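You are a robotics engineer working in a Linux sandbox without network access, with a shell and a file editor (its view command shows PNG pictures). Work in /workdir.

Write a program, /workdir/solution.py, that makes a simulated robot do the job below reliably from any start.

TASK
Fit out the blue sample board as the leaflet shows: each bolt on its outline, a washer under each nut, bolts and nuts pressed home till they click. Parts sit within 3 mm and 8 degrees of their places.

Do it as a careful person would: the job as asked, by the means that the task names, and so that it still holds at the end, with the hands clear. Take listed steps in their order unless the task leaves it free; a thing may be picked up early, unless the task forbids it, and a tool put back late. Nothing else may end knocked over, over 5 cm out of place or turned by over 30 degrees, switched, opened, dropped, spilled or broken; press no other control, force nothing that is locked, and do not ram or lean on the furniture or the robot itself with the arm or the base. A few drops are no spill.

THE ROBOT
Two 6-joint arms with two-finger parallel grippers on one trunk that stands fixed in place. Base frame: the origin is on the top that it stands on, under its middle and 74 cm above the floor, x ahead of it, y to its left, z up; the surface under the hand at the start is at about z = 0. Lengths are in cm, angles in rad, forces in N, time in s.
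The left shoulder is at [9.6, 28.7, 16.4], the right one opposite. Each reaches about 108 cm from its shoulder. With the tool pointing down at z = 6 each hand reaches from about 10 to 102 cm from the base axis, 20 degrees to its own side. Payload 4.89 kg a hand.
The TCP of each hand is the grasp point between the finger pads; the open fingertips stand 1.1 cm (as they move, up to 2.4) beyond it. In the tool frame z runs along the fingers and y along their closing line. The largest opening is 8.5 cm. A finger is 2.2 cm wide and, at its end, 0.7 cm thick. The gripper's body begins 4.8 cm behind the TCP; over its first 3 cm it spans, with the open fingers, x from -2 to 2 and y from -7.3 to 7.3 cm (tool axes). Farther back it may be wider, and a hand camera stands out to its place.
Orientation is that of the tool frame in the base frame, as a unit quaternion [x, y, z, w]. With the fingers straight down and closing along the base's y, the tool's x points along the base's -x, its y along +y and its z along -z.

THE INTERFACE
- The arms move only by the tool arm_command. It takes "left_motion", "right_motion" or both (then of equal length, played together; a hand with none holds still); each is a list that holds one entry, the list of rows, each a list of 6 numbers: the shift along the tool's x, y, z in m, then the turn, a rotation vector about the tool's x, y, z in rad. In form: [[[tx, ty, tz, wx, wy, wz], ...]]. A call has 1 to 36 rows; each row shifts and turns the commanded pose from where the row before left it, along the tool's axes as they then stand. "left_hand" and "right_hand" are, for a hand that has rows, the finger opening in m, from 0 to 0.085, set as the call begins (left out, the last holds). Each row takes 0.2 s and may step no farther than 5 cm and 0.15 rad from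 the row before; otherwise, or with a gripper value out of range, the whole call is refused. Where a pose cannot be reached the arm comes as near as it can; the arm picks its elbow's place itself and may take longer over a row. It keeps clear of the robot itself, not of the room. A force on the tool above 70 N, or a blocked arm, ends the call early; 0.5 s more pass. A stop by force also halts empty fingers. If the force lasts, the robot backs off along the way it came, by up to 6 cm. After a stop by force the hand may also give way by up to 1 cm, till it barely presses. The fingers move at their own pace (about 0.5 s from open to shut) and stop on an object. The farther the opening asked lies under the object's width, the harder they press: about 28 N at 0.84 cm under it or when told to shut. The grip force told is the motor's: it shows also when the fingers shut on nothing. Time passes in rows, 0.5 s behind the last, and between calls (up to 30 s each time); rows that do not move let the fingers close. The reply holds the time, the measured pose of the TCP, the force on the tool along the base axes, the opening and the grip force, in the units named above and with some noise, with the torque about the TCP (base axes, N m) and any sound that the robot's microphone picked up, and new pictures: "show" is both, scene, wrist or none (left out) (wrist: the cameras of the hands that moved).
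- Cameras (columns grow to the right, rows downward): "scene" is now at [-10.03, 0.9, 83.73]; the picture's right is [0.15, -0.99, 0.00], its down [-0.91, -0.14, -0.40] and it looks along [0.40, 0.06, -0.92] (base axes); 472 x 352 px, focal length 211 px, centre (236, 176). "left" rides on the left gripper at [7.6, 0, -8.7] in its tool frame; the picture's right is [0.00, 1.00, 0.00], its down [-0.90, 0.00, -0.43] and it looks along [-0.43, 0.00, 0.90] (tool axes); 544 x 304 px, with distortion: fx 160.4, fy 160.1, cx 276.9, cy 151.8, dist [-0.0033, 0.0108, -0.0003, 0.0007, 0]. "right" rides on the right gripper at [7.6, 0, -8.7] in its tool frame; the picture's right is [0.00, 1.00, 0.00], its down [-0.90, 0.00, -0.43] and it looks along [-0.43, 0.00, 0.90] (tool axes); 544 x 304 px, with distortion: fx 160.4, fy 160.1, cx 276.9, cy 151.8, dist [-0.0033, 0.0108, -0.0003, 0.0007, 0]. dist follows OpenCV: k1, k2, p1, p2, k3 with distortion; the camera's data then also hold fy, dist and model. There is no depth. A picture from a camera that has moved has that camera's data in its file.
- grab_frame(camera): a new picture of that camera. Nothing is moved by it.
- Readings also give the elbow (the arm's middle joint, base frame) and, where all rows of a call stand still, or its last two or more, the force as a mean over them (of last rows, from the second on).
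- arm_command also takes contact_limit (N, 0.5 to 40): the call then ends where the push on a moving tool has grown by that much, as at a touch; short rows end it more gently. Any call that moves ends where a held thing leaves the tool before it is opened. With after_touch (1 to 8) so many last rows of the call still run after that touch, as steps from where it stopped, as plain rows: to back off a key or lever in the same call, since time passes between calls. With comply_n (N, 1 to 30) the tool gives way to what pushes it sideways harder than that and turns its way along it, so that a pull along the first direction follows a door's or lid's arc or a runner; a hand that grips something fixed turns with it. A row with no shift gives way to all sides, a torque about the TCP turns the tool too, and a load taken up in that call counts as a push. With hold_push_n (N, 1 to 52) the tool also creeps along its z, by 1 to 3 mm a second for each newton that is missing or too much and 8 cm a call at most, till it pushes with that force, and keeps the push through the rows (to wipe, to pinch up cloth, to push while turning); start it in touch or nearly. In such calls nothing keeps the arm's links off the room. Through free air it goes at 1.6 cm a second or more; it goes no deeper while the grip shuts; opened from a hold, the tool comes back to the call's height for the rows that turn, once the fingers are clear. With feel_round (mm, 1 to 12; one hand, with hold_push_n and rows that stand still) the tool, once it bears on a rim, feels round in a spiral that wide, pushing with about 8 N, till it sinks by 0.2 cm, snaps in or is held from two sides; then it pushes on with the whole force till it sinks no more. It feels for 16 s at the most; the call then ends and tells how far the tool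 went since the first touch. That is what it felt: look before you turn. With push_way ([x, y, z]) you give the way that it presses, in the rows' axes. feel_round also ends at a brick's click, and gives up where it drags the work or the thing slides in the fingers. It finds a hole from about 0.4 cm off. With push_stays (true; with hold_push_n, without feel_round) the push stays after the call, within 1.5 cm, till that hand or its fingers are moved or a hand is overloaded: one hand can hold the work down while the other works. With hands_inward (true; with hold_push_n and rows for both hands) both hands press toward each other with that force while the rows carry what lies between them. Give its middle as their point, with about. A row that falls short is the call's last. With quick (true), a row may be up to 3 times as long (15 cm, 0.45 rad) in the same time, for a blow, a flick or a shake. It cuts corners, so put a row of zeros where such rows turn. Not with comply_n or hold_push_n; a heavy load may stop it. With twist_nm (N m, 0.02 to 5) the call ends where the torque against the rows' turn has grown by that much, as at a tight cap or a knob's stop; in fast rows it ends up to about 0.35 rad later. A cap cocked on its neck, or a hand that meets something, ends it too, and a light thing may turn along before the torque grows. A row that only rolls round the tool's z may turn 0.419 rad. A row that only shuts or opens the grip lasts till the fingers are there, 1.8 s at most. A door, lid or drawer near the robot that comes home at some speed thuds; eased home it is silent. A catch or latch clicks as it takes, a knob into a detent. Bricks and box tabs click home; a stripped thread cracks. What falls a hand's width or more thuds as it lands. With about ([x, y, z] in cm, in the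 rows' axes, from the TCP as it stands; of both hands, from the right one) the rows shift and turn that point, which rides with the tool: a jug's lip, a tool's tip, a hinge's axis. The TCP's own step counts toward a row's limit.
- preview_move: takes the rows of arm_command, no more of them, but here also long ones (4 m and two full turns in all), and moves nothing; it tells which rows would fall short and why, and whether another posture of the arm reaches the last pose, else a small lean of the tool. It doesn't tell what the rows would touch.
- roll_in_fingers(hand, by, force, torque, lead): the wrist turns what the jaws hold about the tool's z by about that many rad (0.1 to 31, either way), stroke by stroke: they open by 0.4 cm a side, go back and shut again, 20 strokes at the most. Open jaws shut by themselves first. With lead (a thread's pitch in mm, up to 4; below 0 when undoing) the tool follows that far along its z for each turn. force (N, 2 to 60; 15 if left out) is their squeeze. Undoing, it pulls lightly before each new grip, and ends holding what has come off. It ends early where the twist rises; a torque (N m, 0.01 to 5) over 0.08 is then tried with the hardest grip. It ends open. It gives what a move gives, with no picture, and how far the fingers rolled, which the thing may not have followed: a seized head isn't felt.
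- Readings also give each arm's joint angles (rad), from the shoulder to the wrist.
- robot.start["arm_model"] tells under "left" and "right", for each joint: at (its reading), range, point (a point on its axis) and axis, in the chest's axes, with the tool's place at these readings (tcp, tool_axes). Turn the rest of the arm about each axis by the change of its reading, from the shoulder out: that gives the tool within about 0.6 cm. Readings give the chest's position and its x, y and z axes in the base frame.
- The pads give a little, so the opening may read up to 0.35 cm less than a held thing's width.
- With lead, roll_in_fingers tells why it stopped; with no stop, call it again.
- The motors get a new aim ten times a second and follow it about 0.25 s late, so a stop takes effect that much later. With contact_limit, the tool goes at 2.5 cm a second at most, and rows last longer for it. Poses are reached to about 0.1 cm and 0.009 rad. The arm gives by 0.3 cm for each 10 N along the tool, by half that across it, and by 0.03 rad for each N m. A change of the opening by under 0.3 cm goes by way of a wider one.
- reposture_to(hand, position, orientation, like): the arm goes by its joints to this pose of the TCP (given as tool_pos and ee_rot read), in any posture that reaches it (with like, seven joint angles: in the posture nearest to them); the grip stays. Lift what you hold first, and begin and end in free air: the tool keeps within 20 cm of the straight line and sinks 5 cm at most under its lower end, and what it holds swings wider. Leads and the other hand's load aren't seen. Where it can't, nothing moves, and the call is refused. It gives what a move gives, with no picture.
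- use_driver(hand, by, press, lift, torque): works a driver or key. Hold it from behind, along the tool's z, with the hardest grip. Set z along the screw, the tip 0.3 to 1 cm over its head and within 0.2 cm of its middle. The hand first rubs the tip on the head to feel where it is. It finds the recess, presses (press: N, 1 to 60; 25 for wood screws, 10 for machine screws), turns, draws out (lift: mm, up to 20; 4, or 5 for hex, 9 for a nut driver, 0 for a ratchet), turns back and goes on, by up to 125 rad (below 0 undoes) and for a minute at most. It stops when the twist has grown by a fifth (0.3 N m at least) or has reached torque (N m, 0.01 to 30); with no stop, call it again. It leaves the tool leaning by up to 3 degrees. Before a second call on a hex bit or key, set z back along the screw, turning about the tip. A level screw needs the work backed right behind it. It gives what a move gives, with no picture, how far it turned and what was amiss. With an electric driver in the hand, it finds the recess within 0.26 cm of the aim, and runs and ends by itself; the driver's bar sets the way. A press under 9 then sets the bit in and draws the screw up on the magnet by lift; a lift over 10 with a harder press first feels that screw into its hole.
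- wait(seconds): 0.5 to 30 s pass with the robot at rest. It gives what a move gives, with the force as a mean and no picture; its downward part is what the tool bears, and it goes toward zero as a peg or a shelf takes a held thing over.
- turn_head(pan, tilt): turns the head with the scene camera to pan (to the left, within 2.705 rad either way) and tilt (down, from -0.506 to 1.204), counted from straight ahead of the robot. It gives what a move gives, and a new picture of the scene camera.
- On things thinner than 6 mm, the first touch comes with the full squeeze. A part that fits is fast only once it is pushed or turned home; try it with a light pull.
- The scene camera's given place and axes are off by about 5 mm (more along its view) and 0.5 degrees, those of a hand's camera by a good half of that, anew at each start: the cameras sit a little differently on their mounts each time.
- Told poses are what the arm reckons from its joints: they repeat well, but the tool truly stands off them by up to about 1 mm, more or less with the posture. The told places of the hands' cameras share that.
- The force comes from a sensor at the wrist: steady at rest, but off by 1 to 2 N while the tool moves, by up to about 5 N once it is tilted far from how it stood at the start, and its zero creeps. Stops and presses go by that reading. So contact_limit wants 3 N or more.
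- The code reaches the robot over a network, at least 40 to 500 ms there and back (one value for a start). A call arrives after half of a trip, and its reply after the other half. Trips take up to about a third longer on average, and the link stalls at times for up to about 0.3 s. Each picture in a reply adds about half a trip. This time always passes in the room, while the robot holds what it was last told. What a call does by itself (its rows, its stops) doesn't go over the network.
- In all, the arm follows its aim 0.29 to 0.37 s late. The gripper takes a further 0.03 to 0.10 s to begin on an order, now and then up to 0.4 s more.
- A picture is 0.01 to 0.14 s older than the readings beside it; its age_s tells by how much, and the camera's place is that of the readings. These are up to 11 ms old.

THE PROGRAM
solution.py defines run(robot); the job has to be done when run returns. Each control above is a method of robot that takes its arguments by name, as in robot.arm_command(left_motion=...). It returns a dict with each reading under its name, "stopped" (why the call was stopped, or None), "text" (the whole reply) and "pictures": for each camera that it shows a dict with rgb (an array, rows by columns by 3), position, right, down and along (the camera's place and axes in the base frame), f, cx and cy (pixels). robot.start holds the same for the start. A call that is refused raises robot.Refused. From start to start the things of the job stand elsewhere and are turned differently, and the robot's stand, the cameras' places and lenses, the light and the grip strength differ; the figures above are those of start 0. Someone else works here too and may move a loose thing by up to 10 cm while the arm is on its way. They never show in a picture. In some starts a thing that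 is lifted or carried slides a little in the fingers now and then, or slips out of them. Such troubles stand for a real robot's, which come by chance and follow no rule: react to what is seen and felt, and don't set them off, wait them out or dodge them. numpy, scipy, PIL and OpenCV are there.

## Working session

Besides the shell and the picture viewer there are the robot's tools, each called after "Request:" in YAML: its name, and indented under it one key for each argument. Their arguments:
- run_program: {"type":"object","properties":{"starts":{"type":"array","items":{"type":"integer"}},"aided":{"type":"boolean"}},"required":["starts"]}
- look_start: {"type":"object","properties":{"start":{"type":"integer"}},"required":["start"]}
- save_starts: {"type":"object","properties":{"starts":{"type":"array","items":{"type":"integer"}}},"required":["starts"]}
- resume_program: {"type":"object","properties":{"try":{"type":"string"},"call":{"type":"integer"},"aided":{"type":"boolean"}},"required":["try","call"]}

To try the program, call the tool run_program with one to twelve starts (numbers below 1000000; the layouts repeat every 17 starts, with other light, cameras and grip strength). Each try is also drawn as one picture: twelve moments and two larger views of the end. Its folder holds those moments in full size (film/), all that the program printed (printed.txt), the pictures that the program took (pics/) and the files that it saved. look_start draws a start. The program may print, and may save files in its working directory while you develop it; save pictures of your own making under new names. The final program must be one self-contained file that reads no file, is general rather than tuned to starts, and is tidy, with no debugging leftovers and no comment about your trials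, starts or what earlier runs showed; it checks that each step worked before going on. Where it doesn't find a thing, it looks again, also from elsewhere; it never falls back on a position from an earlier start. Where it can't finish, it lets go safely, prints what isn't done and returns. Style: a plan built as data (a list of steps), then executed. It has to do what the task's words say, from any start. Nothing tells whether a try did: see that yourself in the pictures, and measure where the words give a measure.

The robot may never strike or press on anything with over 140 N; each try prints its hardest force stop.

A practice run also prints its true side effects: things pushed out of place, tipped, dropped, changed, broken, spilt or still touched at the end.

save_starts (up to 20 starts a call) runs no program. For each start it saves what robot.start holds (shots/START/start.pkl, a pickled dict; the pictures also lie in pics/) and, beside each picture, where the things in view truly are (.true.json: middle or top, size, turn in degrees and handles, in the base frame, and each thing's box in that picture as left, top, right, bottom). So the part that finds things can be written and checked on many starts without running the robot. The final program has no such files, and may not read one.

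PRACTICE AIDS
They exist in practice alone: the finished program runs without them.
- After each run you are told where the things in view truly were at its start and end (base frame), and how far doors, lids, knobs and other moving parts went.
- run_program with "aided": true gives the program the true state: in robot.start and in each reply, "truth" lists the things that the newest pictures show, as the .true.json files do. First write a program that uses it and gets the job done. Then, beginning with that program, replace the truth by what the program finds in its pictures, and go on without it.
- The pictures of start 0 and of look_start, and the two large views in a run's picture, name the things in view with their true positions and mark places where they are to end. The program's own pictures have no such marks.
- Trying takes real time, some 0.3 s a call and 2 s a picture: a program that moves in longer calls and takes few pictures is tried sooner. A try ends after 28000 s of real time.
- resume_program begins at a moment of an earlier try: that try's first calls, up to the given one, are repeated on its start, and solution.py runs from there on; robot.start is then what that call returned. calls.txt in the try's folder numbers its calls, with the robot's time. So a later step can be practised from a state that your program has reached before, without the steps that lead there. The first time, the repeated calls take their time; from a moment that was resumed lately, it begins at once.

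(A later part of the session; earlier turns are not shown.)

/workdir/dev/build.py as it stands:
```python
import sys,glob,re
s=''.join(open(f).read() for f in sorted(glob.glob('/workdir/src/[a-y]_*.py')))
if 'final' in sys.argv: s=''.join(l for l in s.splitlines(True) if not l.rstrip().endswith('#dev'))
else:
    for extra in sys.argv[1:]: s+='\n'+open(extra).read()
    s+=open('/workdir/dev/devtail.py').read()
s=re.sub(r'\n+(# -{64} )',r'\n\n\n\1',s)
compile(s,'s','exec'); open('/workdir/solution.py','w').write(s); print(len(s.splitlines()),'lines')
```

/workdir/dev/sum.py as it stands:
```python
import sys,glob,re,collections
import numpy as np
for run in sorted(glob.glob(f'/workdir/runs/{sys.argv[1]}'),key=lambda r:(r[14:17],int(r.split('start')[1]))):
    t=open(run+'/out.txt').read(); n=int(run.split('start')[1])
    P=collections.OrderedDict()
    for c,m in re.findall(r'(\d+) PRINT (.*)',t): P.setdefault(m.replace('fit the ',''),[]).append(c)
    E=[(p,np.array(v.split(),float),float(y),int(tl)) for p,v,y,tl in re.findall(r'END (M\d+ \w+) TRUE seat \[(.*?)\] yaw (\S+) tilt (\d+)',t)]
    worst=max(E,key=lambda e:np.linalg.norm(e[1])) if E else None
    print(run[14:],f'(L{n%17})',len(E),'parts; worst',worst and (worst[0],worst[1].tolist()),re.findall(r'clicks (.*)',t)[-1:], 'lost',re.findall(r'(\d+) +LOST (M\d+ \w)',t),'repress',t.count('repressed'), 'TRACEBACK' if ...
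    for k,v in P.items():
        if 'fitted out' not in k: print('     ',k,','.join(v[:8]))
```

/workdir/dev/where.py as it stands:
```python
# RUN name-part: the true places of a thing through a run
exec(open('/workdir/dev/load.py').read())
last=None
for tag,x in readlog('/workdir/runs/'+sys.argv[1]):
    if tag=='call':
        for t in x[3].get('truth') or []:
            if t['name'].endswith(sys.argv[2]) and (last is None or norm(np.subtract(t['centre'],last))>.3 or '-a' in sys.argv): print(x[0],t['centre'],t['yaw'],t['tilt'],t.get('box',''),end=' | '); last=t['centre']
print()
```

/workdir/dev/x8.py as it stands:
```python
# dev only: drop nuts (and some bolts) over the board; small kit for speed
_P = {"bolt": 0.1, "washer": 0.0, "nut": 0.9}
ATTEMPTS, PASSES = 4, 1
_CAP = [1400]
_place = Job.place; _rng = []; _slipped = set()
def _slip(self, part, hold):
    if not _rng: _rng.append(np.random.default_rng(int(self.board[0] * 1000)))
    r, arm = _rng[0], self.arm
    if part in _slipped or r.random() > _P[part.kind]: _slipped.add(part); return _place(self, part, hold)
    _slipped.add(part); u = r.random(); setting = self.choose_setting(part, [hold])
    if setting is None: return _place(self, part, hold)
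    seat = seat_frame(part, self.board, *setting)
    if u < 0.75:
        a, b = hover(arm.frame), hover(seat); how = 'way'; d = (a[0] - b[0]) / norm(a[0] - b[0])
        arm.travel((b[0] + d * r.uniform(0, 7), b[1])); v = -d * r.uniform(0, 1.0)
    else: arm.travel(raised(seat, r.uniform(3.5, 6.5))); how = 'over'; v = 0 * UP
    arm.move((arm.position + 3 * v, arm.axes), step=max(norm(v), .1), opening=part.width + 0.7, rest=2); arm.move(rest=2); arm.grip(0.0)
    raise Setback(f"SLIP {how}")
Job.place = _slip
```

Request:
run_program:
  starts: [148,149,150,151,152,153,154,155,156,157,158,159]
  aided: true

```text
start 148: the program ran to its end; ended at 1058 s after 722 calls; force stops 0; side effects: none; picture: runs/034_start148/film.png
truly, at the start (base frame, cm): blue sample board middle [20.1, 7.7, 2.7], turned -90.0 degrees; size ten washer middle [39.0, -23.3, 2.7], turned -89.0 degrees; size twelve washer middle [38.8, -13.7, 2.7], turned -89.0 degrees; size sixteen washer middle [39.1, -28.1, 2.8], turned -89.0 degrees; size twenty washer middle [38.7, -8.9, 2.8], turned -89.0 degrees; size twenty-four washer middle [38.9, -18.5, 2.8], turned -89.0 degrees; size ten bolt middle [33.6, 48.6, 2.3], turned -81.0 degrees; size twelve bolt middle [42.1, 44.6, 0.8], turned -73.0 degrees; size sixteen nut middle [55.1, -29.0, 0.7], turned 26.0 degrees; size twenty nut middle [42.6, -43.4, 0.8], turned -146.0 degrees; size twenty bolt middle [35.9, 33.8, 3.1], turned -81.0 degrees; size twenty-four nut middle [22.6, -18.4, 1.0], turned -142.0 degrees; size twenty-four bolt middle [21.9, 40.7, 1.7], turned -16.0 degrees; leaflet middle [54.7, -1.4, 13.3], turned -94.0 degrees; washer board middle [38.9, -18.5, 1.6], turned -89.0 degrees; bolt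 rest middle [34.4, 43.4, 2.2], turned -81.0 degrees
truly, at the end (base frame, cm): blue sample board middle [20.1, 7.7, 2.7], turned -90.0 degrees; size ten washer middle [15.1, 20.4, 2.2], turned -29.0 degrees; size twelve washer middle [15.1, 14.2, 2.2], turned -178.0 degrees; size sixteen washer middle [15.2, 8.0, 2.3], turned 32.0 degrees; size twenty washer middle [15.1, 1.8, 2.3], turned 2.0 degrees; size twenty-four washer middle [15.2, -4.4, 2.3], turned 1.0 degrees; size ten nut middle [15.1, 20.4, 2.7], turned -90.0 degrees; size ten bolt middle [22.0, 20.4, 3.3], turned -90.0 degrees; size twelve nut middle [15.1, 14.2, 2.9], turned 149.0 degrees; size twelve bolt middle [22.3, 14.2, 3.4], turned -90.0 degrees; size sixteen nut middle [15.1, 8.0, 3.1], turned -30.0 degrees; size sixteen bolt middle [22.7, 8.0, 3.7], turned -90.0 degrees; size twenty nut middle [15.1, 1.8, 3.2], turned -150.0 degrees; size twenty bolt middle [23.4, 1.8, 4.0], turned -90.0 degrees; size twenty-four nut middle [15.1, -4.4, 3.5], turned -150.0 degrees; size twenty-four bolt middle [24.0, -4.4, 4.4], turned -90.0 degrees

start 149: the program ran to its end; ended at 1093 s after 671 calls; force stops 0; side effects: none; picture: runs/034_start149/film.png
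truly, at the start (base frame, cm): blue sample board middle [32.4, 3.2, 2.7], turned -89.0 degrees; size ten washer middle [38.8, -34.0, 2.7], turned -87.0 degrees; size twelve washer middle [38.3, -24.4, 2.7], turned -87.0 degrees; size twenty washer middle [38.1, -19.6, 2.8], turned -87.0 degrees; size twenty-four washer middle [38.6, -29.2, 2.8], turned -87.0 degrees; size ten bolt middle [35.7, 40.0, 2.3], turned -91.0 degrees; size twelve nut middle [45.6, -3.9, 0.5], turned 28.0 degrees; size twelve bolt middle [43.4, 44.4, 0.8], turned -168.0 degrees; size twenty nut middle [11.5, -21.1, 0.8], turned -138.0 degrees; size twenty bolt middle [25.3, 25.7, 1.3], turned -152.0 degrees; size twenty-four nut middle [28.8, -26.9, 1.0], turned -41.0 degrees; size twenty-four bolt middle [23.6, 37.2, 1.7], turned 80.0 degrees; leaflet middle [61.4, 3.0, 13.3], turned -90.0 degrees; washer board middle [38.6, -29.2, 1.6], turned -87.0 degrees; bolt rest middle [35.7, 34.7, 2.2], turned -91.0 degrees
truly, at the end (base frame, cm): blue sample board middle [32.4, 3.2, 2.7], turned -89.0 degrees; size ten washer middle [27.2, 15.8, 2.2], turned 4.0 degrees; size twelve washer middle [27.3, 9.6, 2.2], turned 4.0 degrees; size sixteen washer middle [27.4, 3.4, 2.3], turned 34.0 degrees; size twenty washer middle [27.5, -2.8, 2.3], turned -176.0 degrees; size twenty-four washer middle [27.6, -9.0, 2.3], turned -176.0 degrees; size ten nut middle [27.2, 15.8, 2.7], turned -149.0 degrees; size ten bolt middle [34.2, 15.9, 3.3], turned -89.0 degrees; size twelve nut middle [27.3, 9.6, 2.9], turned 31.0 degrees; size twelve bolt middle [34.5, 9.7, 3.4], turned -90.0 degrees; size sixteen nut middle [27.4, 3.4, 3.1], turned 30.0 degrees; size sixteen bolt middle [35.0, 3.5, 3.7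], turned -88.0 degrees; size twenty nut middle [27.5, -2.8, 3.2], turned -89.0 degrees; size twenty bolt middle [35.7, -2.7, 4.0], turned -89.0 degrees; size twenty-four nut middle [27.5, -9.0, 3.5], turned -29.0 degrees; size twenty-four bolt middle [36.4, -8.9, 4.4], turned -89.0 degrees

start 150: the program ran to its end; ended at 1385 s after 882 calls; force stops 0; side effects: none; picture: runs/034_start150/film.png
truly, at the start (base frame, cm): blue sample board middle [28.3, -1.3, 2.7], turned -92.0 degrees; size sixteen washer middle [35.4, -44.6, 2.8], turned -88.0 degrees; size twenty washer middle [34.9, -25.4, 2.8], turned -88.0 degrees; size twenty-four washer middle [35.2, -35.0, 2.8], turned -88.0 degrees; size ten bolt middle [31.6, 34.8, 2.3], turned -89.0 degrees; size twelve nut middle [42.3, -14.5, 0.5], turned -158.0 degrees; size twelve bolt middle [16.4, 25.1, 0.8], turned 127.0 degrees; size sixteen nut middle [28.1, -25.9, 0.7], turned 121.0 degrees; size sixteen bolt middle [41.9, 33.9, 1.0], turned -50.0 degrees; size twenty nut middle [21.4, -25.0, 0.8], turned 170.0 degrees; size twenty bolt middle [11.9, 0.9, 1.3], turned 28.0 degrees; size twenty-four bolt middle [22.0, 45.4, 1.7], turned 26.0 degrees; leaflet middle [56.4, -2.0, 13.3], turned -90.0 degrees; washer board middle [35.2, -35.0, 1.6], turned -88.0 degrees; bolt rest middle [31.8, 29.6, 2.2], turned -89.0 degrees
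truly, at the end (base frame, cm): blue sample board middle [28.3, -1.3, 2.7], turned -92.0 degrees; size ten washer middle [23.9, 11.5, 2.2], turned -1.0 degrees; size twelve washer middle [23.6, 5.3, 2.2], turned 179.0 degrees; size sixteen washer middle [23.3, -0.8, 2.3], turned 29.0 degrees; size twenty washer middle [23.1, -7.1, 2.3], turned 179.0 degrees; size twenty-four washer middle [22.8, -13.2, 2.3], turned 180.0 degrees; size ten nut middle [23.9, 11.6, 2.7], turned 148.0 degrees; size ten bolt middle [30.8, 11.3, 3.3], turned -92.0 degrees; size twelve nut middle [23.6, 5.4, 2.9], turned -152.0 degrees; size twelve bolt middle [30.8, 5.1, 3.4], turned -93.0 degrees; size sixteen nut middle [23.3, -0.8, 3.1], turned 147.0 degrees; size sixteen bolt middle [30.9, -1.2, 3.7], turned -93.0 degrees; size twenty nut middle [23.1, -7.0, 3.2], turned 147.0 degrees; size twenty bolt middle [31.3, -7.4, 4.0], turned -92.0 degrees; size twenty-four nut middle [22.8, -13.2, 3.5], turned -92.0 degrees; size twenty-four bolt middle [31.6, -13.6, 4.4], turned -93.0 degrees

start 151: the program ran to its end; ended at 1392 s after 759 calls; force stops 0; side effects: none; picture: runs/034_start151/film.png
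truly, at the start (base frame, cm): blue sample board middle [33.5, 13.0, 2.7], turned -90.0 degrees; size ten washer middle [39.7, -23.0, 2.7], turned -75.0 degrees; size twelve washer middle [37.2, -13.7, 2.7], turned -75.0 degrees; size sixteen washer middle [40.9, -27.6, 2.8], turned -75.0 degrees; size twenty washer middle [35.9, -9.1, 2.8], turned -75.0 degrees; size twenty-four washer middle [38.4, -18.4, 2.8], turned -75.0 degrees; size sixteen nut middle [39.1, -39.8, 0.7], turned 173.0 degrees; size twenty nut middle [27.6, -16.3, 0.8], turned 178.0 degrees; size twenty-four nut middle [12.9, 4.9, 1.0], turned -87.0 degrees; size twenty-four bolt middle [47.6, 47.2, 1.7], turned -51.0 degrees; leaflet middle [57.2, 17.5, 13.3], turned -89.0 degrees; washer board middle [38.4, -18.4, 1.6], turned -75.0 degrees; pivot washer middle [43.5, 67.4, 2.8], turned -90.0 degrees; bolt rest middle [35.5, 44.8, 2.2], turned -90.0 degrees; pivot washer middle [43.5, 72.8, 2.8], turned -90.0 degrees
truly, at the end (base frame, cm): blue sample board middle [33.5, 13.0, 2.7], turned -90.0 degrees; size ten washer middle [28.6, 25.7, 2.2], turned 15.0 degrees; size twelve washer middle [28.5, 19.5, 2.2], turned -165.0 degrees; size sixteen washer middle [28.6, 13.3, 2.3], turned 15.0 degrees; size twenty washer middle [28.5, 7.0, 2.3], turned 16.0 degrees; size twenty-four washer middle [28.6, 0.9, 2.3], turned -15.0 degrees; size ten nut middle [28.5, 25.7, 2.7], turned 150.0 degrees; size ten bolt middle [35.4, 25.7, 3.3], turned -90.0 degrees; size twelve nut middle [28.5, 19.5, 2.9], turned 151.0 degrees; size twelve bolt middle [35.7, 19.5, 3.4], turned -90.0 degrees; size sixteen nut middle [28.5, 13.3, 3.1], turned 150.0 degrees; size sixteen bolt middle [36.1, 13.3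, 3.7], turned 90.0 degrees; size twenty nut middle [28.6, 7.1, 3.2], turned -150.0 degrees; size twenty bolt middle [36.8, 7.1, 4.1], turned -90.0 degrees; size twenty-four nut middle [28.6, 0.9, 3.5], turned -30.0 degrees; size twenty-four bolt middle [37.4, 0.9, 4.4], turned -90.0 degrees

start 152: the program ran to its end; ended at 1273 s after 769 calls; force stops 0; side effects: none; picture: runs/034_start152/film.png
truly, at the start (base frame, cm): blue sample board middle [30.1, 2.1, 2.7], turned -89.0 degrees; size twelve washer middle [34.0, -28.4, 2.7], turned -95.0 degrees; size twenty washer middle [34.5, -23.6, 2.8], turned -95.0 degrees; size twenty-four washer middle [33.6, -33.2, 2.8], turned -95.0 degrees; size ten bolt middle [30.5, 40.1, 2.3], turned -90.0 degrees; size twelve nut middle [45.7, -26.2, 0.5], turned 59.0 degrees; size twelve bolt middle [20.5, 36.9, 0.8], turned -131.0 degrees; size sixteen bolt middle [36.2, 47.9, 1.7], turned 115.0 degrees; size twenty nut middle [47.9, -33.0, 0.8], turned -175.0 degrees; size twenty bolt middle [40.2, 27.3, 1.3], turned -76.0 degrees; size twenty-four nut middle [9.6, -8.0, 1.0], turned 52.0 degrees; size twenty-four bolt middle [19.8, 30.1, 1.7], turned -85.0 degrees; leaflet middle [53.6, -0.5, 13.3], turned -86.0 degrees; washer board middle [33.6, -33.2, 1.6], turned -95.0 degrees; bolt rest middle [30.5, 34.8, 2.2], turned -90.0 degrees
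truly, at the end (base frame, cm): blue sample board middle [30.1, 2.1, 2.7], turned -89.0 degrees; size ten washer middle [24.9, 14.6, 2.2], turned -7.0 degrees; size twelve washer middle [25.0, 8.4, 2.2], turned 175.0 degrees; size sixteen washer middle [25.1, 2.3, 2.3], turned -5.0 degrees; size twenty washer middle [25.3, -3.9, 2.3], turned 175.0 degrees; size twenty-four washer middle [25.3, -10.1, 2.3], turned -5.0 degrees; size ten nut middle [24.8, 14.7, 2.7], turned -149.0 degrees; size ten bolt middle [31.8, 14.8, 3.3], turned -88.0 degrees; size twelve nut middle [25.0, 8.5, 2.9], turned 31.0 degrees; size twelve bolt middle [32.2, 8.6, 3.4], turned -89.0 degrees; size sixteen nut middle [25.1, 2.3, 3.1], turned 152.0 degrees; size sixteen bolt middle [32.8, 2.5, 3.7], turned -89.0 degrees; size twenty nut middle [25.3, -3.9, 3.2], turned -149.0 degrees; size twenty bolt middle [33.5, -3.7, 4.0], turned -88.0 degrees; size twenty-four nut middle [25.4, -10.1, 3.5], turned -28.0 degrees; size twenty-four bolt middle [34.3, -9.9, 4.4], turned -2.0 degrees

start 153: the program ran to its end; ended at 1474 s after 743 calls; force stops 0; side effects: none; picture: runs/034_start153/film.png
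truly, at the start (base frame, cm): blue sample board middle [28.5, 8.0, 2.7], turned -90.0 degrees; size ten washer middle [35.0, -28.6, 2.7], turned -90.0 degrees; size twelve washer middle [35.0, -19.0, 2.7], turned -90.0 degrees; size sixteen washer middle [35.0, -33.4, 2.8], turned -90.0 degrees; size twenty washer middle [35.0, -14.2, 2.8], turned -90.0 degrees; size twenty-four washer middle [35.0, -23.8, 2.8], turned -90.0 degrees; size sixteen nut middle [42.8, 0.2, 0.7], turned 87.0 degrees; size twenty nut middle [13.0, -2.7, 0.8], turned 167.0 degrees; size twenty-four nut middle [46.9, -35.0, 1.0], turned -149.0 degrees; size twenty-four bolt middle [43.2, 23.8, 1.7], turned 1.0 degrees; leaflet middle [56.7, 8.7, 13.3], turned -90.0 degrees; bolt rest middle [30.3, 39.4, 2.2], turned -91.0 degrees; washer board middle [35.0, -23.8, 1.6], turned -90.0 degrees; washer board middle [38.5, 70.5, 1.6], turned -90.0 degrees
truly, at the end (base frame, cm): blue sample board middle [28.5, 8.0, 2.7], turned -90.0 degrees; size ten washer middle [23.4, 20.6, 2.2], turned 0.0 degrees; size twelve washer middle [23.5, 14.4, 2.2], turned 0.0 degrees; size sixteen washer middle [23.5, 8.2, 2.3], turned 0.0 degrees; size twenty washer middle [23.5, 2.0, 2.3], turned 0.0 degrees; size twenty-four washer middle [23.6, -4.1, 2.3], turned 1.0 degrees; size ten nut middle [23.4, 20.6, 2.7], turned -90.0 degrees; size ten bolt middle [30.4, 20.7, 3.3], turned -90.0 degrees; size twelve nut middle [23.5, 14.4, 2.9], turned -149.0 degrees; size twelve bolt middle [30.7, 14.5, 3.4], turned -90.0 degrees; size sixteen nut middle [23.5, 8.2, 3.1], turned 90.0 degrees; size sixteen bolt middle [31.1, 8.3, 3.7], turned -90.0 degrees; size twenty nut middle [23.5, 2.0, 3.2], turned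 90.0 degrees; size twenty bolt middle [31.7, 2.1, 4.0], turned -90.0 degrees; size twenty-four nut middle [23.5, -4.2, 3.5], turned -149.0 degrees; size twenty-four bolt middle [32.4, -4.1, 4.4], turned -90.0 degrees

start 154: the program ran to its end; ended at 1020 s after 665 calls; force stops 0; side effects: none; picture: runs/034_start154/film.png
truly, at the start (base frame, cm): blue sample board middle [33.5, 12.7, 2.7], turned -93.0 degrees; size ten washer middle [42.1, -23.9, 2.7], turned -86.0 degrees; size twelve washer middle [41.5, -14.3, 2.7], turned -86.0 degrees; size sixteen washer middle [42.4, -28.7, 2.8], turned -86.0 degrees; size twenty washer middle [41.2, -9.6, 2.8], turned -86.0 degrees; size twenty-four washer middle [41.8, -19.1, 2.8], turned -86.0 degrees; size ten nut middle [53.0, -12.4, 0.4], turned 96.0 degrees; size ten bolt middle [36.8, 49.6, 2.3], turned -85.0 degrees; size twelve bolt middle [45.3, 42.8, 0.8], turned 156.0 degrees; size sixteen nut middle [48.5, -2.3, 0.7], turned 168.0 degrees; size sixteen bolt middle [36.2, 60.5, 1.0], turned -160.0 degrees; size twenty nut middle [12.3, -8.5, 0.8], turned -169.0 degrees; size twenty bolt middle [38.0, 34.7, 3.1], turned -85.0 degrees; size twenty-four nut middle [27.9, -8.2, 1.0], turned 80.0 degrees; leaflet middle [61.4, 13.0, 13.3], turned -90.0 degrees; washer board middle [41.8, -19.1, 1.6], turned -86.0 degrees
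truly, at the end (base frame, cm): blue sample board middle [33.5, 12.7, 2.7], turned -93.0 degrees; size ten washer middle [29.2, 25.6, 2.2], turned -29.0 degrees; size twelve washer middle [28.8, 19.4, 2.2], turned -178.0 degrees; size sixteen washer middle [28.5, 13.3, 2.3], turned -29.0 degrees; size twenty washer middle [28.1, 7.1, 2.3], turned 1.0 degrees; size twenty-four washer middle [27.7, 0.9, 2.3], turned 1.0 degrees; size ten nut middle [29.2, 25.6, 2.7], turned 26.0 degrees; size ten bolt middle [36.1, 25.2, 3.3], turned -93.0 degrees; size twelve nut middle [28.8, 19.4, 2.9], turned -94.0 degrees; size twelve bolt middle [36.1, 19.0, 3.4], turned -93.0 degrees; size sixteen nut middle [28.5, 13.2, 3.1], turned 148.0 degrees; size sixteen bolt middle [36.1, 12.8, 3.7], turned -93.0 degrees; size twenty nut middle [28.1, 7.1, 3.2], turned -33.0 degrees; size twenty bolt middle [36.4, 6.6, 4.1], turned -93.0 degrees; size twenty-four nut middle [27.8, 0.9, 3.5], turned 147.0 degrees; size twenty-four bolt middle [36.6, 0.4, 4.4], turned -93.0 degrees

start 155: the program ran to its end; ended at 1205 s after 719 calls; force stops 0; side effects: none; picture: runs/034_start155/film.png
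truly, at the start (base frame, cm): blue sample board middle [20.8, 3.8, 2.7], turned 94.0 degrees; size ten washer middle [35.8, -34.2, 2.7], turned -83.0 degrees; size twelve washer middle [34.6, -24.7, 2.7], turned -83.0 degrees; size sixteen washer middle [36.5, -39.0, 2.8], turned -83.0 degrees; size twenty washer middle [34.0, -19.9, 2.8], turned -83.0 degrees; size twenty-four washer middle [35.2, -29.5, 2.8], turned -83.0 degrees; size ten nut middle [42.9, -25.5, 0.4], turned 58.0 degrees; size ten bolt middle [30.9, 40.4, 2.3], turned -92.0 degrees; size twelve bolt middle [41.8, 36.2, 0.8], turned -63.0 degrees; size sixteen nut middle [2.2, -15.2, 0.7], turned 174.0 degrees; size twenty nut middle [0.8, -29.6, 0.8], turned 175.0 degrees; size twenty bolt middle [38.3, 7.1, 1.3], turned 48.0 degrees; size twenty-four nut middle [22.5, -24.6, 1.0], turned 42.0 degrees; size twenty-four bolt middle [21.1, 29.3, 1.7], turned 26.0 degrees; leaflet middle [56.4, 3.0, 13.3], turned -90.0 degrees; washer board middle [35.2, -29.5, 1.6], turned -83.0 degrees
truly, at the end (base frame, cm): blue sample board middle [20.7, 3.8, 2.7], turned 94.0 degrees; size ten washer middle [26.5, -8.6, 2.2], turned -165.0 degrees; size twelve washer middle [26.1, -2.4, 2.2], turned 14.0 degrees; size sixteen washer middle [25.6, 3.8, 2.3], turned 13.0 degrees; size twenty washer middle [25.3, 10.0, 2.3], turned 13.0 degrees; size twenty-four washer middle [24.9, 16.1, 2.3], turned 13.0 degrees; size ten nut middle [26.5, -8.6, 2.7], turned 34.0 degrees; size ten bolt middle [19.6, -9.0, 3.3], turned 94.0 degrees; size twelve nut middle [26.1, -2.4, 2.9], turned -85.0 degrees; size twelve bolt middle [18.9, -2.9, 3.4], turned 94.0 degrees; size sixteen nut middle [25.7, 3.8, 3.1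], turned -26.0 degrees; size sixteen bolt middle [18.1, 3.3, 3.7], turned 93.0 degrees; size twenty nut middle [25.3, 10.0, 3.2], turned -146.0 degrees; size twenty bolt middle [17.1, 9.4, 4.0], turned 94.0 degrees; size twenty-four nut middle [24.9, 16.1, 3.5], turned 94.0 degrees; size twenty-four bolt middle [16.1, 15.6, 4.4], turned 94.0 degrees

start 156: the program ran to its end; ended at 1209 s after 809 calls; force stops 0; side effects: none; picture: runs/034_start156/film.png
truly, at the start (base frame, cm): blue sample board middle [33.5, 3.0, 2.7], turned -90.0 degrees; size twenty washer middle [35.1, -22.1, 2.8], turned -79.0 degrees; size twenty-four washer middle [37.0, -31.6, 2.8], turned -79.0 degrees; size ten nut middle [46.9, -22.6, 0.4], turned 129.0 degrees; size ten bolt middle [35.5, 40.1, 2.3], turned -90.0 degrees; size twelve bolt middle [29.9, 21.7, 0.8], turned -96.0 degrees; size sixteen nut middle [56.4, -23.9, 0.7], turned 65.0 degrees; size sixteen bolt middle [41.1, 46.9, 1.0], turned 180.0 degrees; size twenty nut middle [15.2, -3.5, 0.8], turned -127.0 degrees; size twenty bolt middle [46.3, 30.7, 1.3], turned -88.0 degrees; size twenty-four nut middle [17.0, -18.7, 1.0], turned -112.0 degrees; size twenty-four bolt middle [27.1, 44.0, 1.7], turned 171.0 degrees; leaflet middle [61.4, 3.0, 13.3], turned -90.0 degrees; bolt rest middle [35.5, 34.8, 2.2], turned -90.0 degrees; washer board middle [37.0, -31.6, 1.6], turned -79.0 degrees; pivot washer middle [43.5, 57.4, 2.8], turned -90.0 degrees
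truly, at the end (base frame, cm): blue sample board middle [33.5, 3.0, 2.7], turned -90.0 degrees; size twelve washer middle [28.5, 9.4, 2.2], turned -165.0 degrees; size sixteen washer middle [28.6, 3.2, 2.3], turned 14.0 degrees; size twenty washer middle [28.6, -2.9, 2.3], turned 14.0 degrees; size twenty-four washer middle [28.6, -9.1, 2.3], turned 14.0 degrees; size ten nut middle [28.5, 15.6, 2.7], turned 90.0 degrees; size ten bolt middle [35.4, 15.7, 3.3], turned -90.0 degrees; size twelve nut middle [28.5, 9.4, 2.9], turned -30.0 degrees; size twelve bolt middle [35.7, 9.5, 3.4], turned 92.0 degrees; size sixteen nut middle [28.5, 3.2, 3.1], turned 30.0 degrees; size sixteen bolt middle [36.1, 3.3, 3.7], turned -89.0 degrees; size twenty nut middle [28.6, -3.0, 3.2], turned 30.0 degrees; size twenty bolt middle [36.8, -2.9, 4.0], turned -90.0 degrees; size twenty-four nut middle [28.6, -9.2, 3.5], turned 90.0 degrees; size twenty-four bolt middle [37.4, -9.1, 4.4], turned -90.0 degrees; leaflet middle [61.4, 3.0, 13.3], turned -90.0 degrees

start 157: the program ran to its end; ended at 1137 s after 749 calls; force stops 0; side effects: none; picture: runs/034_start157/film.png
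truly, at the start (base frame, cm): blue sample board middle [22.4, -10.8, 2.7], turned -80.0 degrees; size ten washer middle [41.5, -42.8, 2.7], turned -85.0 degrees; size twelve washer middle [40.7, -33.2, 2.7], turned -85.0 degrees; size sixteen washer middle [41.9, -47.5, 2.8], turned -85.0 degrees; size twenty washer middle [40.2, -28.4, 2.8], turned -85.0 degrees; size twenty-four washer middle [41.1, -38.0, 2.8], turned -85.0 degrees; size ten nut middle [48.5, -28.6, 0.4], turned -116.0 degrees; size ten bolt middle [40.6, 34.0, 2.3], turned -88.0 degrees; size twelve bolt middle [24.3, 23.2, 0.8], turned 5.0 degrees; size sixteen nut middle [39.2, -6.8, 0.7], turned 161.0 degrees; size sixteen bolt middle [46.7, 8.8, 1.0], turned 30.0 degrees; size twenty nut middle [29.2, -41.0, 0.8], turned -101.0 degrees; size twenty bolt middle [26.4, 15.2, 1.3], turned -101.0 degrees; size twenty-four nut middle [45.3, -7.0, 1.0], turned -63.0 degrees; size twenty-four bolt middle [39.4, 43.1, 1.5], turned 0.0 degrees; leaflet middle [61.3, -6.1, 13.3], turned -90.0 degrees
truly, at the end (base frame, cm): blue sample board middle [22.4, -10.8, 2.7], turned -80.0 degrees; size ten washer middle [15.3, 0.8, 2.2], turned -13.0 degrees; size twelve washer middle [16.4, -5.3, 2.2], turned 16.0 degrees; size sixteen washer middle [17.4, -11.4, 2.3], turned 17.0 degrees; size twenty washer middle [18.5, -17.6, 2.3], turned -163.0 degrees; size twenty-four washer middle [19.7, -23.5, 2.3], turned -165.0 degrees; size ten nut middle [15.3, 0.8, 2.7], turned -20.0 degrees; size ten bolt middle [22.1, 2.0, 3.3], turned -80.0 degrees; size twelve nut middle [16.4, -5.3, 2.9], turned 100.0 degrees; size twelve bolt middle [23.5, -4.0, 3.4], turned -80.0 degrees; size sixteen nut middle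 [17.5, -11.4, 3.1], turned -140.0 degrees; size sixteen bolt middle [24.9, -10.0, 3.7], turned -80.0 degrees; size twenty nut middle [18.6, -17.5, 3.2], turned -20.0 degrees; size twenty bolt middle [26.7, -16.0, 4.0], turned -80.0 degrees; size twenty-four nut middle [19.7, -23.6, 3.5], turned -20.0 degrees; size twenty-four bolt middle [28.4, -22.0, 4.4], turned 67.0 degrees

start 158: the program ran to its end; ended at 1430 s after 809 calls; force stops 0; side effects: none; picture: runs/034_start158/film.png
truly, at the start (base frame, cm): blue sample board middle [25.1, 2.5, 2.7], turned -4.0 degrees; size ten washer middle [38.4, -34.6, 2.7], turned -77.0 degrees; size twelve washer middle [36.4, -25.3, 2.7], turned -77.0 degrees; size sixteen washer middle [39.5, -39.3, 2.8], turned -77.0 degrees; size twenty washer middle [35.3, -20.6, 2.8], turned -77.0 degrees; size twenty-four washer middle [37.4, -30.0, 2.8], turned -77.0 degrees; size twelve nut middle [24.7, -21.3, 0.5], turned 51.0 degrees; size twelve bolt middle [26.9, 39.1, 0.8], turned -160.0 degrees; size sixteen nut middle [48.5, -42.3, 0.7], turned -10.0 degrees; size twenty nut middle [48.5, -28.3, 0.8], turned -91.0 degrees; size twenty bolt middle [22.5, 26.3, 1.3], turned 88.0 degrees; size twenty-four nut middle [25.9, -34.3, 1.0], turned 24.0 degrees; size twenty-four bolt middle [44.2, 21.8, 1.7], turned 168.0 degrees; leaflet middle [60.1, 0.4, 13.3], turned -94.0 degrees; washer board middle [37.4, -30.0, 1.6], turned -77.0 degrees; bolt rest middle [35.0, 35.3, 2.2], turned -94.0 degrees
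truly, at the end (base frame, cm): blue sample board middle [25.0, 2.5, 2.7], turned -4.0 degrees; size ten washer middle [12.0, -1.5, 2.2], turned 70.0 degrees; size twelve washer middle [18.2, -1.9, 2.2], turned 100.0 degrees; size sixteen washer middle [24.3, -2.5, 2.3], turned 101.0 degrees; size twenty washer middle [30.5, -3.0, 2.3], turned -80.0 degrees; size twenty-four washer middle [36.8, -3.4, 2.3], turned -80.0 degrees; size ten nut middle [12.0, -1.5, 2.7], turned 116.0 degrees; size ten bolt middle [12.5, 5.4, 3.3], turned -4.0 degrees; size twelve nut middle [18.2, -2.0, 2.9], turned 117.0 degrees; size twelve bolt middle [18.7, 5.2, 3.4], turned -4.0 degrees; size sixteen nut middle [24.3, -2.5, 3.1], turned 115.0 degrees; size sixteen bolt middle [24.9, 5.1, 3.7], turned -4.0 degrees; size twenty nut middle [30.5, -2.9, 3.2], turned -5.0 degrees; size twenty bolt middle [31.2, 5.3, 4.0], turned -4.0 degrees; size twenty-four nut middle [36.7, -3.4, 3.5], turned -4.0 degrees; size twenty-four bolt middle [37.4, 5.4, 4.4], turned -4.0 degrees

start 159: the program ran to its end; ended at 1320 s after 837 calls; force stops 0; side effects: none; picture: runs/034_start159/film.png
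truly, at the start (base frame, cm): blue sample board middle [38.6, 13.6, 2.7], turned -88.0 degrees; size ten washer middle [41.1, -24.2, 2.7], turned -84.0 degrees; size twelve washer middle [40.0, -14.6, 2.7], turned -84.0 degrees; size sixteen washer middle [41.6, -29.0, 2.8], turned -84.0 degrees; size twenty washer middle [39.5, -9.9, 2.8], turned -84.0 degrees; size twenty-four washer middle [40.6, -19.4, 2.8], turned -84.0 degrees; size ten nut middle [40.9, -41.6, 0.4], turned 140.0 degrees; size ten bolt middle [36.0, 49.7, 2.3], turned -86.0 degrees; size twelve bolt middle [46.8, 40.0, 0.8], turned -131.0 degrees; size sixteen nut middle [11.4, -27.1, 0.7], turned 9.0 degrees; size sixteen bolt middle [42.3, 55.5, 1.6], turned 90.0 degrees; size twenty nut middle [19.2, -16.4, 0.8], turned 156.0 degrees; size twenty-four nut middle [9.1, -2.5, 1.0], turned 102.0 degrees; size twenty-four bolt middle [31.0, 58.9, 1.5], turned -86.0 degrees; leaflet middle [61.4, 13.0, 13.3], turned -90.0 degrees; washer board middle [40.6, -19.4, 1.6], turned -84.0 degrees
truly, at the end (base frame, cm): blue sample board middle [38.5, 13.6, 2.7], turned -88.0 degrees; size ten washer middle [33.2, 26.1, 2.2], turned -20.0 degrees; size twelve washer middle [33.3, 19.9, 2.2], turned -170.0 degrees; size sixteen washer middle [33.5, 13.7, 2.3], turned 17.0 degrees; size twenty washer middle [33.8, 7.5, 2.3], turned 10.0 degrees; size twenty-four washer middle [33.9, 1.3, 2.3], turned 10.0 degrees; size ten nut middle [33.1, 26.1, 2.7], turned 152.0 degrees; size ten bolt middle [40.0, 26.3, 3.3], turned -88.0 degrees; size twelve nut middle [33.3, 19.9, 2.9], turned 93.0 degrees; size twelve bolt middle [40.6, 20.1, 3.4], turned -88.0 degrees; size sixteen nut middle [33.5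, 13.7, 3.1], turned -27.0 degrees; size sixteen bolt middle [41.1, 14.0, 3.7], turned -88.0 degrees; size twenty nut middle [33.7, 7.5, 3.2], turned -148.0 degrees; size twenty bolt middle [42.0, 7.8, 4.0], turned -88.0 degrees; size twenty-four nut middle [33.9, 1.3, 3.5], turned -87.0 degrees; size twenty-four bolt middle [42.8, 1.6, 4.4], turned -89.0 degrees
```

```bash
cd /workdir; python3 dev/sum.py '034_*' | cut -c1-220;  for r in $(ls runs | grep -E '^03[34]_'); do python3 dev/where.py $r leaflet | grep '|.*|' | sed "s/^/$r /" | cut -c1-200; done
```

```text
034_start148 (L12) 15 parts; worst ('M16 washer', [-0.01, 0.1, 0.08]) ['10 short 0'] lost [] repress 2 
034_start149 (L13) 15 parts; worst ('M24 nut', [0.0, -0.11, 0.08]) ['10 short 0'] lost [] repress 0 
034_start150 (L14) 15 parts; worst ('M10 washer', [0.05, 0.16, 0.03]) ['10 short 0'] lost [('158', 'M20 b'), ('320', 'M12 b'), ('679', 'M20 n')] repress 3 
      M20 bolt: the right arm was stopped 157
      M12 bolt: the right arm was stopped 319
      M20 nut: the left arm was stopped 678
034_start151 (L15) 15 parts; worst ('M16 washer', [-0.01, 0.1, 0.08]) ['10 short 0'] lost [('150', 'M20 b')] repress 3 
      M20 bolt: the right arm was stopped 149
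034_start152 (L16) 15 parts; worst ('M24 bolt', [-0.04, 0.14, 0.03]) ['10 short 0'] lost [('87', 'M24 b'), ('316', 'M10 b')] repress 1 
      M24 bolt: the right arm was stopped 86
      M10 bolt: the right arm was stopped 315
034_start153 (L0) 15 parts; worst ('M10 washer', [0.09, -0.1, 0.03]) ['10 short 0'] lost [] repress 2 
      M12 nut: it isn't under the hand 652
034_start154 (L1) 15 parts; worst ('M24 washer', [-0.02, -0.17, 0.03]) ['10 short 0'] lost [] repress 0 
034_start155 (L2) 15 parts; worst ('M24 nut', [-0.13, -0.05, 0.08]) ['10 short 0'] lost [] repress 2 
034_start156 (L3) 15 parts; worst ('M16 washer', [0.09, 0.1, 0.08]) ['10 short 0'] lost [('96', 'M24 b'), ('269', 'M12 b'), ('640', 'M20 n')] repress 1 
      M24 bolt: the left arm was stopped 95
      M12 bolt: the left arm was stopped 268
      M20 nut: the right arm was stopped 639
034_start157 (L4) 15 parts; worst ('M24 washer', [-0.07, 0.14, 0.03]) ['10 short 0'] lost [] repress 2 
034_start158 (L5) 15 parts; worst ('M12 washer', [0.01, 0.14, 0.01]) ['10 short 0'] lost [('541', 'M24 n'), ('754', 'M10 n')] repress 3 
      M24 nut: the left arm was stopped 540
      M10 nut: the left arm was stopped 753
034_start159 (L6) 15 parts; worst ('M10 washer', [0.01, 0.14, 0.03]) ['10 short 0'] lost [('167', 'M20 b'), ('702', 'M16 n')] repress 3 
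      M20 bolt: the right arm was stopped 166
      M16 nut: the left arm was stopped 701
```

```bash
cd /workdir && rm -rf dev/src_old5 && cp -r src dev/src_old5 && python3 dev/build.py dev/x8.py; cat dev/slips.py; cat dev/show.sh; cat dev/pic.py
```

```text
1791 lines
import sys,glob,re
short={"don't get down":'DOWN',"not in sight":'UNSEEN',"isn't where":'GONE',"closed to":'WIDTH',"go home":'HOME',"meet the clip":'CLIP',"neither":'REACH',"no room":'ROOM',"under the hand":'UNDER',"stopped":'STOP',"missing":None}
for run in sorted(glob.glob(f'/workdir/runs/{sys.argv[1]}')):
    t=open(run+'/out.txt').read(); out=[]
    for blk in re.split(r'\n(?= *\d+ (?:fit the|see that|move the))',t):
        P=re.findall(r'(\d+) PRINT fit the (M\d+ \w)\w+: (.*)',blk)
        if not P or 'missing' in P[0][2]: continue
        if 'SLIP' not in blk and any(o.startswith(P[0][1]) for o in out): out.append(P[0][1]+' again '+('ok' if '  done' in blk else 'FAIL')); continue
        out.append(P[0][1]+' '+' '.join(next((v for k,v in short.items() if k in m),m.replace('SLIP ',''))+'@'+n for n,_,m in P)+(' ok' if '  done' in blk else ' FAIL'))
    print(run[14:],'Traceback' in t); print('   '+'\n   '.join(out))
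#!/bin/bash
# run from to
awk -v a=$2 -v b=$3 '$1+0>=a && $1+0<=b' /workdir/runs/$1/out.txt | grep -v "stops so far\|> preview\|board \[" | sed 's/  */ /g; s/\[ /[/g; s/TRUE //' | cut -c1-${4:-150}
exec(open('/workdir/dev/load.py').read())
ims=[]
for a in sys.argv[1:]:
    r,ns=a.split(':'); L=readlog(glob.glob('/workdir/runs/'+r)[0])
    C=[(x[0],x[3]) for t,x in L if t=='call' and x[3].get('pictures')]
    for n in map(int,ns.split(',')):
        k,d=[c for c in C if c[0]<=n][-1]; im=np.zeros((304,544,3),np.uint8); p=list(d['pictures'].values())[0]['rgb'][:304,:,::-1]; im[:,:p.shape[1]]=p
        cv2.putText(im,f'{r} {k}',(3,12),0,.45,(0,255,255),1); ims.append(im)
sheet(ims,2)
```

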